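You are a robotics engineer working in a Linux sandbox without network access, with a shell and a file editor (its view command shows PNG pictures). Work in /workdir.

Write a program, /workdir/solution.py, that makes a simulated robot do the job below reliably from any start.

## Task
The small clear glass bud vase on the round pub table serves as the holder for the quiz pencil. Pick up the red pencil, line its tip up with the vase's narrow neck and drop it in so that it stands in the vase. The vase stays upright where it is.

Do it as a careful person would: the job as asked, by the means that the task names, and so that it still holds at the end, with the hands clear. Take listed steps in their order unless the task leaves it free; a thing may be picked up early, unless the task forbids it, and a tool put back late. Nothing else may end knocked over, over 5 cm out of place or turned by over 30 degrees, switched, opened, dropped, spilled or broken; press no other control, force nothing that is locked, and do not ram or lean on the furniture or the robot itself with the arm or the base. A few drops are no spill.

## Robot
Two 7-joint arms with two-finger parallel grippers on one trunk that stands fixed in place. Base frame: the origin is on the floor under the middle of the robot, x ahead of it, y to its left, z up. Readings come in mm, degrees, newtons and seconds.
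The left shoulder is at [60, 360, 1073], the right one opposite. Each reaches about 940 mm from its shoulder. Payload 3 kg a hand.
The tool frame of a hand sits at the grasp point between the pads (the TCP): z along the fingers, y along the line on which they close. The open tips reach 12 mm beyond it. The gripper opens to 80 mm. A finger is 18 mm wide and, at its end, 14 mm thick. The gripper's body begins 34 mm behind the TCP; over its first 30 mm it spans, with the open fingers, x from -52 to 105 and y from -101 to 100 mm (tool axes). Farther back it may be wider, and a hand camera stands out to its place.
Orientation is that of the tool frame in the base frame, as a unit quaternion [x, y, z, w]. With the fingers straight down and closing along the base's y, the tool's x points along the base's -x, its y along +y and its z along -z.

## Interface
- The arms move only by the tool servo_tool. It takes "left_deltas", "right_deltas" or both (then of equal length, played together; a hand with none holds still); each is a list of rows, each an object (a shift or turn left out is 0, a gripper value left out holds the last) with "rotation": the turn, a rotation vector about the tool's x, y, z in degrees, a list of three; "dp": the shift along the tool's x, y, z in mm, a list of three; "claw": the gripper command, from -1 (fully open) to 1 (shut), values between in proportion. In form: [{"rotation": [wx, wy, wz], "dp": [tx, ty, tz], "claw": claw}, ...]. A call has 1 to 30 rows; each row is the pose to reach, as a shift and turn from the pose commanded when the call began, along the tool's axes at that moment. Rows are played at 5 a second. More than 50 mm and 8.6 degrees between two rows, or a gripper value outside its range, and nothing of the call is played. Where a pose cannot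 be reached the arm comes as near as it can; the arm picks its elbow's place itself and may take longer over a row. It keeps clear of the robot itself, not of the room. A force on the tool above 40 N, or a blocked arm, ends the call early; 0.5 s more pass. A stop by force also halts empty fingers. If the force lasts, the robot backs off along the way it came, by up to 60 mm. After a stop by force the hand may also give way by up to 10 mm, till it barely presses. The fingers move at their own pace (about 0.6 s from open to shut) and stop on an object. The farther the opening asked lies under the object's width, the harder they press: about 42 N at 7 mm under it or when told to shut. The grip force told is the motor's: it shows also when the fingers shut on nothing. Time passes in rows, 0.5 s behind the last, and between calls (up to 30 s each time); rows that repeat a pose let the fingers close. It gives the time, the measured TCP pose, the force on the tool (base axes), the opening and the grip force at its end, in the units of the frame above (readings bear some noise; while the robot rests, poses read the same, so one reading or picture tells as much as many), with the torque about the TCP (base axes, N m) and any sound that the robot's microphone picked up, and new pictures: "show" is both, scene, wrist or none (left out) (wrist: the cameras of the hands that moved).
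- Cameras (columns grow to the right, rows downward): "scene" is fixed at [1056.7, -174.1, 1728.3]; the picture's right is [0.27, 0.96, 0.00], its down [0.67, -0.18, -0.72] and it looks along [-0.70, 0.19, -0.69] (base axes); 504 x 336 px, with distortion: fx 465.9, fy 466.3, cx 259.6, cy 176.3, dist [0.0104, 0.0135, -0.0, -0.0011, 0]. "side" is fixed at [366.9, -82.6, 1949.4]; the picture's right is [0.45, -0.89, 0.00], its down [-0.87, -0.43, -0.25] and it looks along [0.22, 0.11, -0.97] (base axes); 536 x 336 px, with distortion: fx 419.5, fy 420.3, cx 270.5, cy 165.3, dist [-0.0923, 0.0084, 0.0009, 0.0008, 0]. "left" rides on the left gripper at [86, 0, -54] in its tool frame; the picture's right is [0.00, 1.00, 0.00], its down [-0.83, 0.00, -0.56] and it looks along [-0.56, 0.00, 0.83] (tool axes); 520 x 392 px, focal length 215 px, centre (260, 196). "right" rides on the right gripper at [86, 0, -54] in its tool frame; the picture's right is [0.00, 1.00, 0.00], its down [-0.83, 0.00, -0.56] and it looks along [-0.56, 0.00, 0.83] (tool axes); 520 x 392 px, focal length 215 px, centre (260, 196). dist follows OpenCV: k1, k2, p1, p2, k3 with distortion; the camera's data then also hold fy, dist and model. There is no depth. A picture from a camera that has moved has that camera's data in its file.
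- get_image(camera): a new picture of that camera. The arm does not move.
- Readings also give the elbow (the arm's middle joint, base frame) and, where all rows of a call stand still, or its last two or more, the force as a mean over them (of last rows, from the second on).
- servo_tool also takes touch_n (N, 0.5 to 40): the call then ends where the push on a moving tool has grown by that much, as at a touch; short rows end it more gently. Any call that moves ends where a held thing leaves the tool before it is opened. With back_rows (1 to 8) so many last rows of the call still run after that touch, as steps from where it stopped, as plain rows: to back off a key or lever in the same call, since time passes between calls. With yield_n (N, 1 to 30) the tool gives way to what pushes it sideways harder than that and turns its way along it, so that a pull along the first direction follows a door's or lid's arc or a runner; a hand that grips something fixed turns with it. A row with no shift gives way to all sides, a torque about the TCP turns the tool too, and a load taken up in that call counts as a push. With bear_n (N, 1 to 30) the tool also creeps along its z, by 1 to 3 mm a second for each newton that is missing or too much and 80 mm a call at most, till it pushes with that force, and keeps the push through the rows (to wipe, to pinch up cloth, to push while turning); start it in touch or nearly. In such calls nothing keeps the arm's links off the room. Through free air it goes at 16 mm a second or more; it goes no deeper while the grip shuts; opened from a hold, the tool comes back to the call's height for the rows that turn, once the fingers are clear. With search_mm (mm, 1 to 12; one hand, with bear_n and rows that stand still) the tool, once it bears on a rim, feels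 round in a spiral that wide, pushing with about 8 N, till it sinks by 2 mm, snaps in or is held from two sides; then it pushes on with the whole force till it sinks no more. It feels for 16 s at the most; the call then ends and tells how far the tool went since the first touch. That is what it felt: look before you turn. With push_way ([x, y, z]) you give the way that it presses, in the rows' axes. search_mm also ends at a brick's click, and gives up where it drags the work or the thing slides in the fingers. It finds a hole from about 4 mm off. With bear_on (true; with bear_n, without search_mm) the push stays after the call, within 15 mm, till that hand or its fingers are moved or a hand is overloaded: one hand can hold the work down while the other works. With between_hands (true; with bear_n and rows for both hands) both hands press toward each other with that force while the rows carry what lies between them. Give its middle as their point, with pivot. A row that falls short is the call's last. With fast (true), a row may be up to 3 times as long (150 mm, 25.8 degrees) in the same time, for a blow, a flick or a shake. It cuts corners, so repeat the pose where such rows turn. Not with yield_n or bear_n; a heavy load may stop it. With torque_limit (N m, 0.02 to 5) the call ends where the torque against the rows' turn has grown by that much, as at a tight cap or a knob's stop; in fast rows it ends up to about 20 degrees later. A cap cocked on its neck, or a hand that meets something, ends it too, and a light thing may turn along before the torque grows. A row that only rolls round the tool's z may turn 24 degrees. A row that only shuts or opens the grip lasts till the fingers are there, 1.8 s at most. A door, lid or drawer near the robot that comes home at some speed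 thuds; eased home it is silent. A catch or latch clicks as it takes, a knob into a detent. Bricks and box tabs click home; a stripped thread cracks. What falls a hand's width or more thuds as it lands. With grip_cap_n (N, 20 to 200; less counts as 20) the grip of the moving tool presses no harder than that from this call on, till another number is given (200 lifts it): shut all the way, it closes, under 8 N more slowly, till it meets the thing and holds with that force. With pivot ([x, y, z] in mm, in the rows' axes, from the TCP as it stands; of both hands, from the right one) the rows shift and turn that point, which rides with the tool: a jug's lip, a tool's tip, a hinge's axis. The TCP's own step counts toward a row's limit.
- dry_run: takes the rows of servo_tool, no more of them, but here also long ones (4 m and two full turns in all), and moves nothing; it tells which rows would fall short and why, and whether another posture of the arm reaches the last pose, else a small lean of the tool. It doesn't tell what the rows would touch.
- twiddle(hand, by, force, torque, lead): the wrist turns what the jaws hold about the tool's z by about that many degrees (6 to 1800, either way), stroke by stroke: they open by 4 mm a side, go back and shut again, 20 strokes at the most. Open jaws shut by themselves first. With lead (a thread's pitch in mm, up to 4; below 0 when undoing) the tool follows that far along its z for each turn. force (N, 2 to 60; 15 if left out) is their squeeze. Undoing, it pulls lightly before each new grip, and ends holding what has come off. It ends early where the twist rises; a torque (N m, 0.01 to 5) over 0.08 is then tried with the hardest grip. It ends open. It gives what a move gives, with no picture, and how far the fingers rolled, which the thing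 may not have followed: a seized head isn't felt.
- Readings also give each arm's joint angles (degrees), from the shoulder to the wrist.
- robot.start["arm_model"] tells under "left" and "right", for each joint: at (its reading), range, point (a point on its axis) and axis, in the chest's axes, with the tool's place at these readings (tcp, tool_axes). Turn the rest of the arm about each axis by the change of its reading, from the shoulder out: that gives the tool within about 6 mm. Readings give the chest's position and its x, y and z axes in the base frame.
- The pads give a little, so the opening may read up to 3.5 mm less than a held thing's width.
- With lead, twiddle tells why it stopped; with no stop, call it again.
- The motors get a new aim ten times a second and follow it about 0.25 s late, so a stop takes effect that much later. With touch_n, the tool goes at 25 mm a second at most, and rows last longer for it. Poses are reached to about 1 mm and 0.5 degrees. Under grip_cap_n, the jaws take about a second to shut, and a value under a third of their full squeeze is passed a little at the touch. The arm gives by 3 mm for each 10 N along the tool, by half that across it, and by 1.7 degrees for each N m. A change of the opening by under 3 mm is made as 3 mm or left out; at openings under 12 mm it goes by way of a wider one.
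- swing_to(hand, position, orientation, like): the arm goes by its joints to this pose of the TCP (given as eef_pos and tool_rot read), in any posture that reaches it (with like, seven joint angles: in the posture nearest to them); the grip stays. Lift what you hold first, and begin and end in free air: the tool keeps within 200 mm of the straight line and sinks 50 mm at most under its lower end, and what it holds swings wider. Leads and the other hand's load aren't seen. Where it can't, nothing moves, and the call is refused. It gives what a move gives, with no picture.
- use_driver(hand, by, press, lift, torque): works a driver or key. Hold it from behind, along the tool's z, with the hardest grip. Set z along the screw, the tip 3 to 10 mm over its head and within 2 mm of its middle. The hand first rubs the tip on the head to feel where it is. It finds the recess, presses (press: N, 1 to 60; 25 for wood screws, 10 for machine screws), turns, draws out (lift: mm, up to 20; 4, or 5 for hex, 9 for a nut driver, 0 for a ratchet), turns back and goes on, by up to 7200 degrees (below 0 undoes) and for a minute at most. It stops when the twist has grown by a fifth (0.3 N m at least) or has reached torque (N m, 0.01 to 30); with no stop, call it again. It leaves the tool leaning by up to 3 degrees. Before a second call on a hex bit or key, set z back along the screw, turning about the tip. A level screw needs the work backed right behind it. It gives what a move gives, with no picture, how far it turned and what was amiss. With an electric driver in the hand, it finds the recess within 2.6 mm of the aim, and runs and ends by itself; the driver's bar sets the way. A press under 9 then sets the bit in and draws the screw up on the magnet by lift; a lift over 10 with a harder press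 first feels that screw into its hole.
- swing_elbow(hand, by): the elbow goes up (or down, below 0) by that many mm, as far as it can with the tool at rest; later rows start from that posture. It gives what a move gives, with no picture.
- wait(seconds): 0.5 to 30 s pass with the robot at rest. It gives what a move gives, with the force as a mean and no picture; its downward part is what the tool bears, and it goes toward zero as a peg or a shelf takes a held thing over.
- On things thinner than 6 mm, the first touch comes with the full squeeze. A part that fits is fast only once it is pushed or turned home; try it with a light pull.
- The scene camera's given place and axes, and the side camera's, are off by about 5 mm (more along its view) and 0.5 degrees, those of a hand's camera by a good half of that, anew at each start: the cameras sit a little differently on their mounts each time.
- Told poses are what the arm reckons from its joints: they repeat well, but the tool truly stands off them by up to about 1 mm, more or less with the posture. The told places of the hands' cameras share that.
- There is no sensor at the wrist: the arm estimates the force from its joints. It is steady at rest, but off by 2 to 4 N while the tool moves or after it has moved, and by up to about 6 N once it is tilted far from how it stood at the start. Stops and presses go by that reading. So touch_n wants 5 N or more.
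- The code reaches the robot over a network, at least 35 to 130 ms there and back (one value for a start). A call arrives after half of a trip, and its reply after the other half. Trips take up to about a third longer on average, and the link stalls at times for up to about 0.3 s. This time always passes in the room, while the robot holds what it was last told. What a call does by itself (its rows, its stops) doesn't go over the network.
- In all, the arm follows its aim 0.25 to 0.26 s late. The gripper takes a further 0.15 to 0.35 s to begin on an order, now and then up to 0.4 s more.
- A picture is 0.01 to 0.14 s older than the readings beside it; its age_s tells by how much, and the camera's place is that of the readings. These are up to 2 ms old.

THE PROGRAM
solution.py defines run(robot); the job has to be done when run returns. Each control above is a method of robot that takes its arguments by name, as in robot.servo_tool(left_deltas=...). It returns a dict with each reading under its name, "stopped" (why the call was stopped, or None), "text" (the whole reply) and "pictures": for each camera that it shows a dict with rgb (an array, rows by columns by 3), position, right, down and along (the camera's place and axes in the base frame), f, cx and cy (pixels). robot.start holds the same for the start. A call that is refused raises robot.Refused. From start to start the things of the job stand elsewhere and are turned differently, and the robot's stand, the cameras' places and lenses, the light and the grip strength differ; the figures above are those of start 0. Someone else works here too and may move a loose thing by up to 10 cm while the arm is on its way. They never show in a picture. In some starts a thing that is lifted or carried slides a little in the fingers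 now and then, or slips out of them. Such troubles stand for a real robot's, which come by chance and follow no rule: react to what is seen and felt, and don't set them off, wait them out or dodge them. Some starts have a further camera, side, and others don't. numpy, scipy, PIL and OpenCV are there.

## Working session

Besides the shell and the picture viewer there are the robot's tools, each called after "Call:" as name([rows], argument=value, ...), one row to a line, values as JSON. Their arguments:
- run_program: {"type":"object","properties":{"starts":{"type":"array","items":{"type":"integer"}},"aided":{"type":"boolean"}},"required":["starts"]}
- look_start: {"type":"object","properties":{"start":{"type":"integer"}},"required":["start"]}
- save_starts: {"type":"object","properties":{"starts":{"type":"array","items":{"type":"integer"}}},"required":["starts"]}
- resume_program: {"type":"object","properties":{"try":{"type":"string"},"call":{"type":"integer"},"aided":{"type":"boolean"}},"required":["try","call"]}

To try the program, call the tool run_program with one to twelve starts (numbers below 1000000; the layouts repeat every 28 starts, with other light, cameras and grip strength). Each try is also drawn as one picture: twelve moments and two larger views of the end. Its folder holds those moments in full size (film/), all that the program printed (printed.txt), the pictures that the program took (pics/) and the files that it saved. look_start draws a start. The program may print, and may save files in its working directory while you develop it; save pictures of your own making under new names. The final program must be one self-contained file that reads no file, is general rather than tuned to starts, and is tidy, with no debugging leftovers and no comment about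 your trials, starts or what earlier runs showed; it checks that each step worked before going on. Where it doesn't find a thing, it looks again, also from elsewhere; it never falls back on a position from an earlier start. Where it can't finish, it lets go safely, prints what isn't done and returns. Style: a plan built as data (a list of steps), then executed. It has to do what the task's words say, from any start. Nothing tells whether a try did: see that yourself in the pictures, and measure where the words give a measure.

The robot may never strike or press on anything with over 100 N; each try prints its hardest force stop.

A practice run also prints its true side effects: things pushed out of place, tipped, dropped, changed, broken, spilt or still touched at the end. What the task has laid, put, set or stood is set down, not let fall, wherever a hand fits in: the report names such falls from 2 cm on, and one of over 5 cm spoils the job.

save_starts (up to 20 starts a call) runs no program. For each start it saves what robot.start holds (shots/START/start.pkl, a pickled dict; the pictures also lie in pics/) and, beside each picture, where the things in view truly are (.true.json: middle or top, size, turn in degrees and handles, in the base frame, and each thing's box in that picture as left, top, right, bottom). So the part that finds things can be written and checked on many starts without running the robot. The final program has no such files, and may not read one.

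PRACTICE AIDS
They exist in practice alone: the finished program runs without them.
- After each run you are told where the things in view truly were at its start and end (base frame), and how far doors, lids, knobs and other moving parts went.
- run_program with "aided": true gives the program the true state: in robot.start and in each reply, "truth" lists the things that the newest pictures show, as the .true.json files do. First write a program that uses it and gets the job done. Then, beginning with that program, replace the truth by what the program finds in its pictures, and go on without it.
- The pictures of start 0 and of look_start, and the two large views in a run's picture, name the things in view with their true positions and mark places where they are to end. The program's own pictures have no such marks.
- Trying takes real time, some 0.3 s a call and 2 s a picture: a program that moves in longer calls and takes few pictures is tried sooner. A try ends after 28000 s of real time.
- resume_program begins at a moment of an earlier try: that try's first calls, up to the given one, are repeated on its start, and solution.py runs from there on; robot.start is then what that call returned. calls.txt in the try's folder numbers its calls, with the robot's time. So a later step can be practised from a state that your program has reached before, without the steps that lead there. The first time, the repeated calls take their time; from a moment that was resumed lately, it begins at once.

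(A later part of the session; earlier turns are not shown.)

Call:
run_program(starts=[476,477,478,479,480,481,482,483,484,485,486,487])

```text
start 476: the program ran to its end; ended at 331 s after 201 calls; force stops 0; side effects: none; picture: runs/040_start476/film.png
truly, at the start (base frame, mm): pencil middle [628.0, 139.0, 1070.0], turned 170.0 degrees; bud vase top [634.0, -143.0, 1078.0], turned 96.0 degrees; bud vase middle [634.0, -143.0, 1141.0], turned 96.0 degrees; marker middle [721.0, -269.0, 1075.0], turned -135.0 degrees
truly, at the end (base frame, mm): pencil middle [633.0, -143.0, 1165.0], turned 51.0 degrees; bud vase top [634.0, -143.0, 1078.0], turned 96.0 degrees; bud vase middle [634.0, -143.0, 1141.0], turned 96.0 degrees
Could not pick up the pencil: the left hand did not reach its goal (stopped in row 4 (left hand): the held thing left the tool; the commanded pose is now the measured one)
Could not carry the pencil upright over the vase: the left hand did not reach its goal (stopped (left hand): the held thing left the tool; the commanded pose is now the measured one)
Could not pick up the pencil: the left hand did not reach its goal (stopped in row 6 (left hand): the held thing left the tool; the commanded pose is now the measured one)
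Could not carry the pencil upright over the vase: the pencil is not in the fingers
Done: the pencil stands in the vase.

start 477: the program ran to its end; ended at 161 s after 85 calls; force stops 0; side effects: none; picture: runs/040_start477/film.png
truly, at the start (base frame, mm): pencil middle [584.0, -49.0, 1070.0], turned 162.0 degrees; bud vase top [782.0, 76.0, 1078.0], turned -97.0 degrees; bud vase middle [782.0, 76.0, 1141.0], turned -97.0 degrees; marker middle [792.0, -198.0, 1075.0], turned -135.0 degrees
truly, at the end (base frame, mm): pencil middle [783.0, 75.0, 1164.0], turned 152.0 degrees; bud vase top [782.0, 76.0, 1078.0], turned -96.0 degrees
Done: the pencil stands in the vase.

start 478: the program ran to its end; ended at 252 s after 143 calls; force stops 0; side effects: none; picture: runs/040_start478/film.png
truly, at the start (base frame, mm): pencil middle [696.0, -64.0, 1070.0], turned -59.0 degrees; bud vase top [547.0, -6.0, 1078.0], turned 63.0 degrees; bud vase middle [547.0, -6.0, 1141.0], turned 63.0 degrees; marker middle [863.0, -269.0, 1075.0], turned -135.0 degrees
truly, at the end (base frame, mm): pencil middle [547.0, -6.0, 1165.0], turned -147.0 degrees; bud vase top [547.0, -6.0, 1078.0], turned 63.0 degrees
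Could not pick up the pencil: the right hand did not reach its goal (stopped in row 5 (right hand): the held thing left the tool; the commanded pose is now the measured one)
Could not pick up the pencil: the pencil is not in the fingers
Done: the pencil stands in the vase.

start 479: the program ran to its end; ended at 132 s after 68 calls; force stops 0; side effects: none; picture: runs/040_start479/film.png
truly, at the start (base frame, mm): pencil middle [539.0, 47.0, 1070.0], turned 87.0 degrees; bud vase top [718.0, -52.0, 1078.0], turned -32.0 degrees; bud vase middle [718.0, -52.0, 1141.0], turned -32.0 degrees; marker middle [792.0, -269.0, 1075.0], turned -135.0 degrees
truly, at the end (base frame, mm): pencil middle [719.0, -52.0, 1164.0], turned -72.0 degrees; bud vase top [718.0, -52.0, 1078.0], turned -32.0 degrees
Done: the pencil stands in the vase.

start 480: the program ran to its end; ended at 232 s after 127 calls; force stops 0; side effects: none; picture: runs/040_start480/film.png
truly, at the start (base frame, mm): pencil middle [644.0, -47.0, 1070.0], turned -101.0 degrees; bud vase top [816.0, -6.0, 1078.0], turned 71.0 degrees; marker middle [827.0, -304.0, 1075.0], turned -135.0 degrees; bud vase middle [816.0, -6.0, 1141.0], turned 71.0 degrees
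truly, at the end (base frame, mm): pencil middle [816.0, -6.0, 1165.0], turned 59.0 degrees; bud vase top [816.0, -6.0, 1078.0], turned 71.0 degrees
Could not pick up the pencil: the pencil is not seen where it lay
Done: the pencil stands in the vase.

start 481: the program ran to its end; ended at 272 s after 154 calls; force stops 0; side effects: none; picture: runs/040_start481/film.png
truly, at the start (base frame, mm): pencil middle [662.0, 185.0, 1070.0], turned 123.0 degrees; bud vase top [635.0, 84.0, 1078.0], turned 69.0 degrees; bud vase middle [635.0, 84.0, 1141.0], turned 69.0 degrees; marker middle [757.0, -304.0, 1075.0], turned -135.0 degrees
truly, at the end (base frame, mm): pencil middle [635.0, 84.0, 1164.0], turned -47.0 degrees; bud vase top [635.0, 84.0, 1078.0], turned 69.0 degrees
Could not lay the pencil where its eraser end can be taken: the pencil is not seen where it lay
Could not pick up the pencil: the pencil is not in the fingers
Done: the pencil stands in the vase.

start 482: the program ran to its end; ended at 201 s after 98 calls; force stops 0; side effects: none; picture: runs/040_start482/film.png
truly, at the start (base frame, mm): pencil middle [823.0, 42.0, 1070.0], turned 121.0 degrees; bud vase top [858.0, -112.0, 1078.0], turned -64.0 degrees; marker middle [827.0, -304.0, 1075.0], turned -135.0 degrees; bud vase middle [858.0, -112.0, 1141.0], turned -64.0 degrees
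truly, at the end (base frame, mm): pencil middle [857.0, -113.0, 1164.0], turned 35.0 degrees; bud vase top [858.0, -112.0, 1078.0], turned -64.0 degrees
Done: the pencil stands in the vase.

start 483: the program ran to its end; ended at 147 s after 73 calls; force stops 0; side effects: none; picture: runs/040_start483/film.png
truly, at the start (base frame, mm): pencil middle [528.0, 42.0, 1070.0], turned -18.0 degrees; bud vase top [798.0, 21.0, 1078.0], turned -158.0 degrees; marker middle [757.0, -304.0, 1075.0], turned -135.0 degrees; bud vase middle [798.0, 21.0, 1141.0], turned -158.0 degrees
truly, at the end (base frame, mm): pencil middle [798.0, 22.0, 1165.0], turned -81.0 degrees; bud vase top [798.0, 21.0, 1078.0], turned -158.0 degrees
Done: the pencil stands in the vase.

start 484: the program ran to its end; ended at 136 s after 69 calls; force stops 0; side effects: none; picture: runs/040_start484/film.png
truly, at the start (base frame, mm): pencil middle [619.0, -95.0, 1070.0], turned -136.0 degrees; bud vase top [571.0, -44.0, 1078.0], turned 173.0 degrees; bud vase middle [571.0, -44.0, 1141.0], turned 173.0 degrees; marker middle [827.0, -304.0, 1075.0], turned -135.0 degrees
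truly, at the end (base frame, mm): pencil middle [571.0, -44.0, 1164.0], turned -96.0 degrees; bud vase top [571.0, -44.0, 1078.0], turned 173.0 degrees
Done: the pencil stands in the vase.

start 485: the program ran to its end; ended at 305 s after 178 calls; force stops 0; side effects: none; picture: runs/040_start485/film.png
truly, at the start (base frame, mm): pencil middle [627.0, 216.0, 1070.0], turned 31.0 degrees; bud vase top [806.0, -68.0, 1078.0], turned 27.0 degrees; marker middle [757.0, -233.0, 1075.0], turned -135.0 degrees; bud vase middle [806.0, -68.0, 1141.0], turned 27.0 degrees
truly, at the end (base frame, mm): pencil middle [806.0, -67.0, 1165.0], turned -86.0 degrees; bud vase top [806.0, -68.0, 1078.0], turned 27.0 degrees
Could not pick up the pencil: the pencil is not seen where it lay
Could not pick up the pencil: the left hand did not reach its goal (stopped in row 8 (left hand): the held thing left the tool; the commanded pose is now the measured one)
Could not pick up the pencil: the left hand did not reach its goal (stopped in row 5 (left hand): the held thing left the tool; the commanded pose is now the measured one)
Done: the pencil stands in the vase.

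start 486: the program ran to its end; ended at 310 s after 160 calls; force stops 0; side effects: none; picture: runs/040_start486/film.png
truly, at the start (base frame, mm): pencil middle [747.0, 103.0, 1070.0], turned -92.0 degrees; bud vase top [856.0, -35.0, 1078.0], turned 102.0 degrees; bud vase middle [856.0, -35.0, 1141.0], turned 102.0 degrees
truly, at the end (base frame, mm): pencil middle [856.0, -36.0, 1164.0], turned 81.0 degrees; bud vase top [856.0, -35.0, 1078.0], turned 102.0 degrees
Could not lay the pencil where its eraser end can be taken: the pencil is not seen where it lay
Done: the pencil stands in the vase.

start 487: the program ran to its end; ended at 207 s after 122 calls; force stops 0; side effects: none; picture: runs/040_start487/film.png
truly, at the start (base frame, mm): pencil middle [582.0, 204.0, 1070.0], turned -62.0 degrees; bud vase top [569.0, 57.0, 1078.0], turned -63.0 degrees; bud vase middle [569.0, 57.0, 1141.0], turned -63.0 degrees
truly, at the end (base frame, mm): pencil middle [569.0, 57.0, 1164.0], turned -115.0 degrees; bud vase top [569.0, 57.0, 1078.0], turned -63.0 degrees; bud vase middle [569.0, 57.0, 1141.0], turned -63.0 degrees
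Could not pick up the pencil: the pencil is not seen where it lay
Could not pick up the pencil: the left hand did not reach its goal (stopped in row 5 (left hand): the held thing left the tool; the commanded pose is now the measured one)
Done: the pencil stands in the vase.
```

View /workdir/runs/040_start476/film.png

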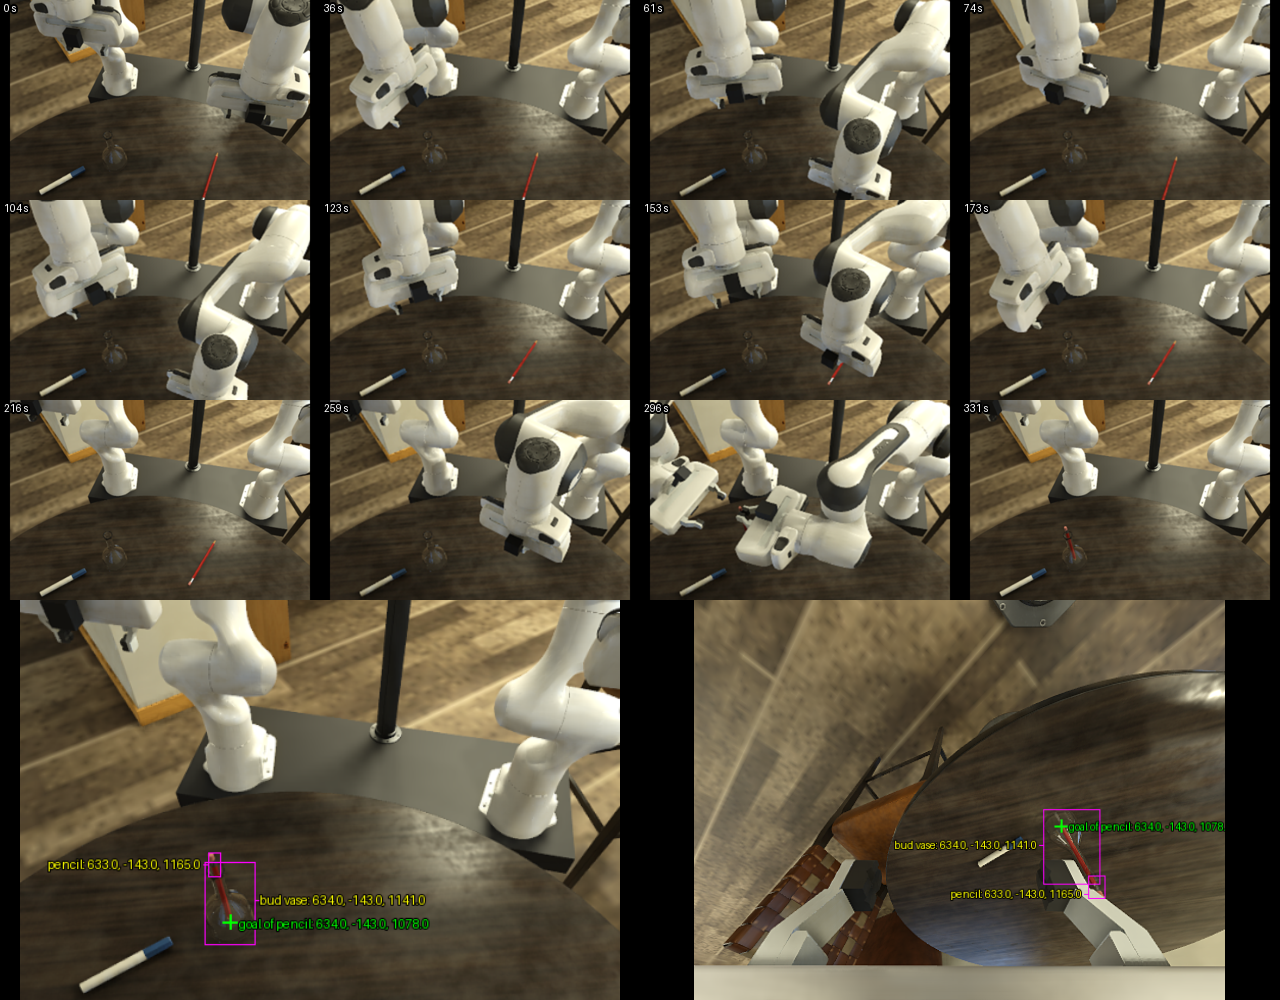

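```bash
cd /workdir; cmp solution.py candidate5.py && cmp solution.py runs/040_start487/solution.py && echo "same file"; P=$(ls runs/03[6-9]_*/printed.txt runs/040_*/printed.txt); echo tries $(echo $P | wc -w) done $(grep -l "^Done" $P | wc -l); echo lost tries $(grep -lE "left the tool|not in the fingers" $P | wc -l) times $(cat $P | grep -cE "left the tool|not in the fingers"); echo notseen $(grep -l "not seen where it lay" $P | wc -l); cat $P | grep -vE "^Done|left the tool|not in the fingers|not seen where it lay"
```

```text
same file
tries 60 done 60
lost tries 11 times 18
notseen 21
```

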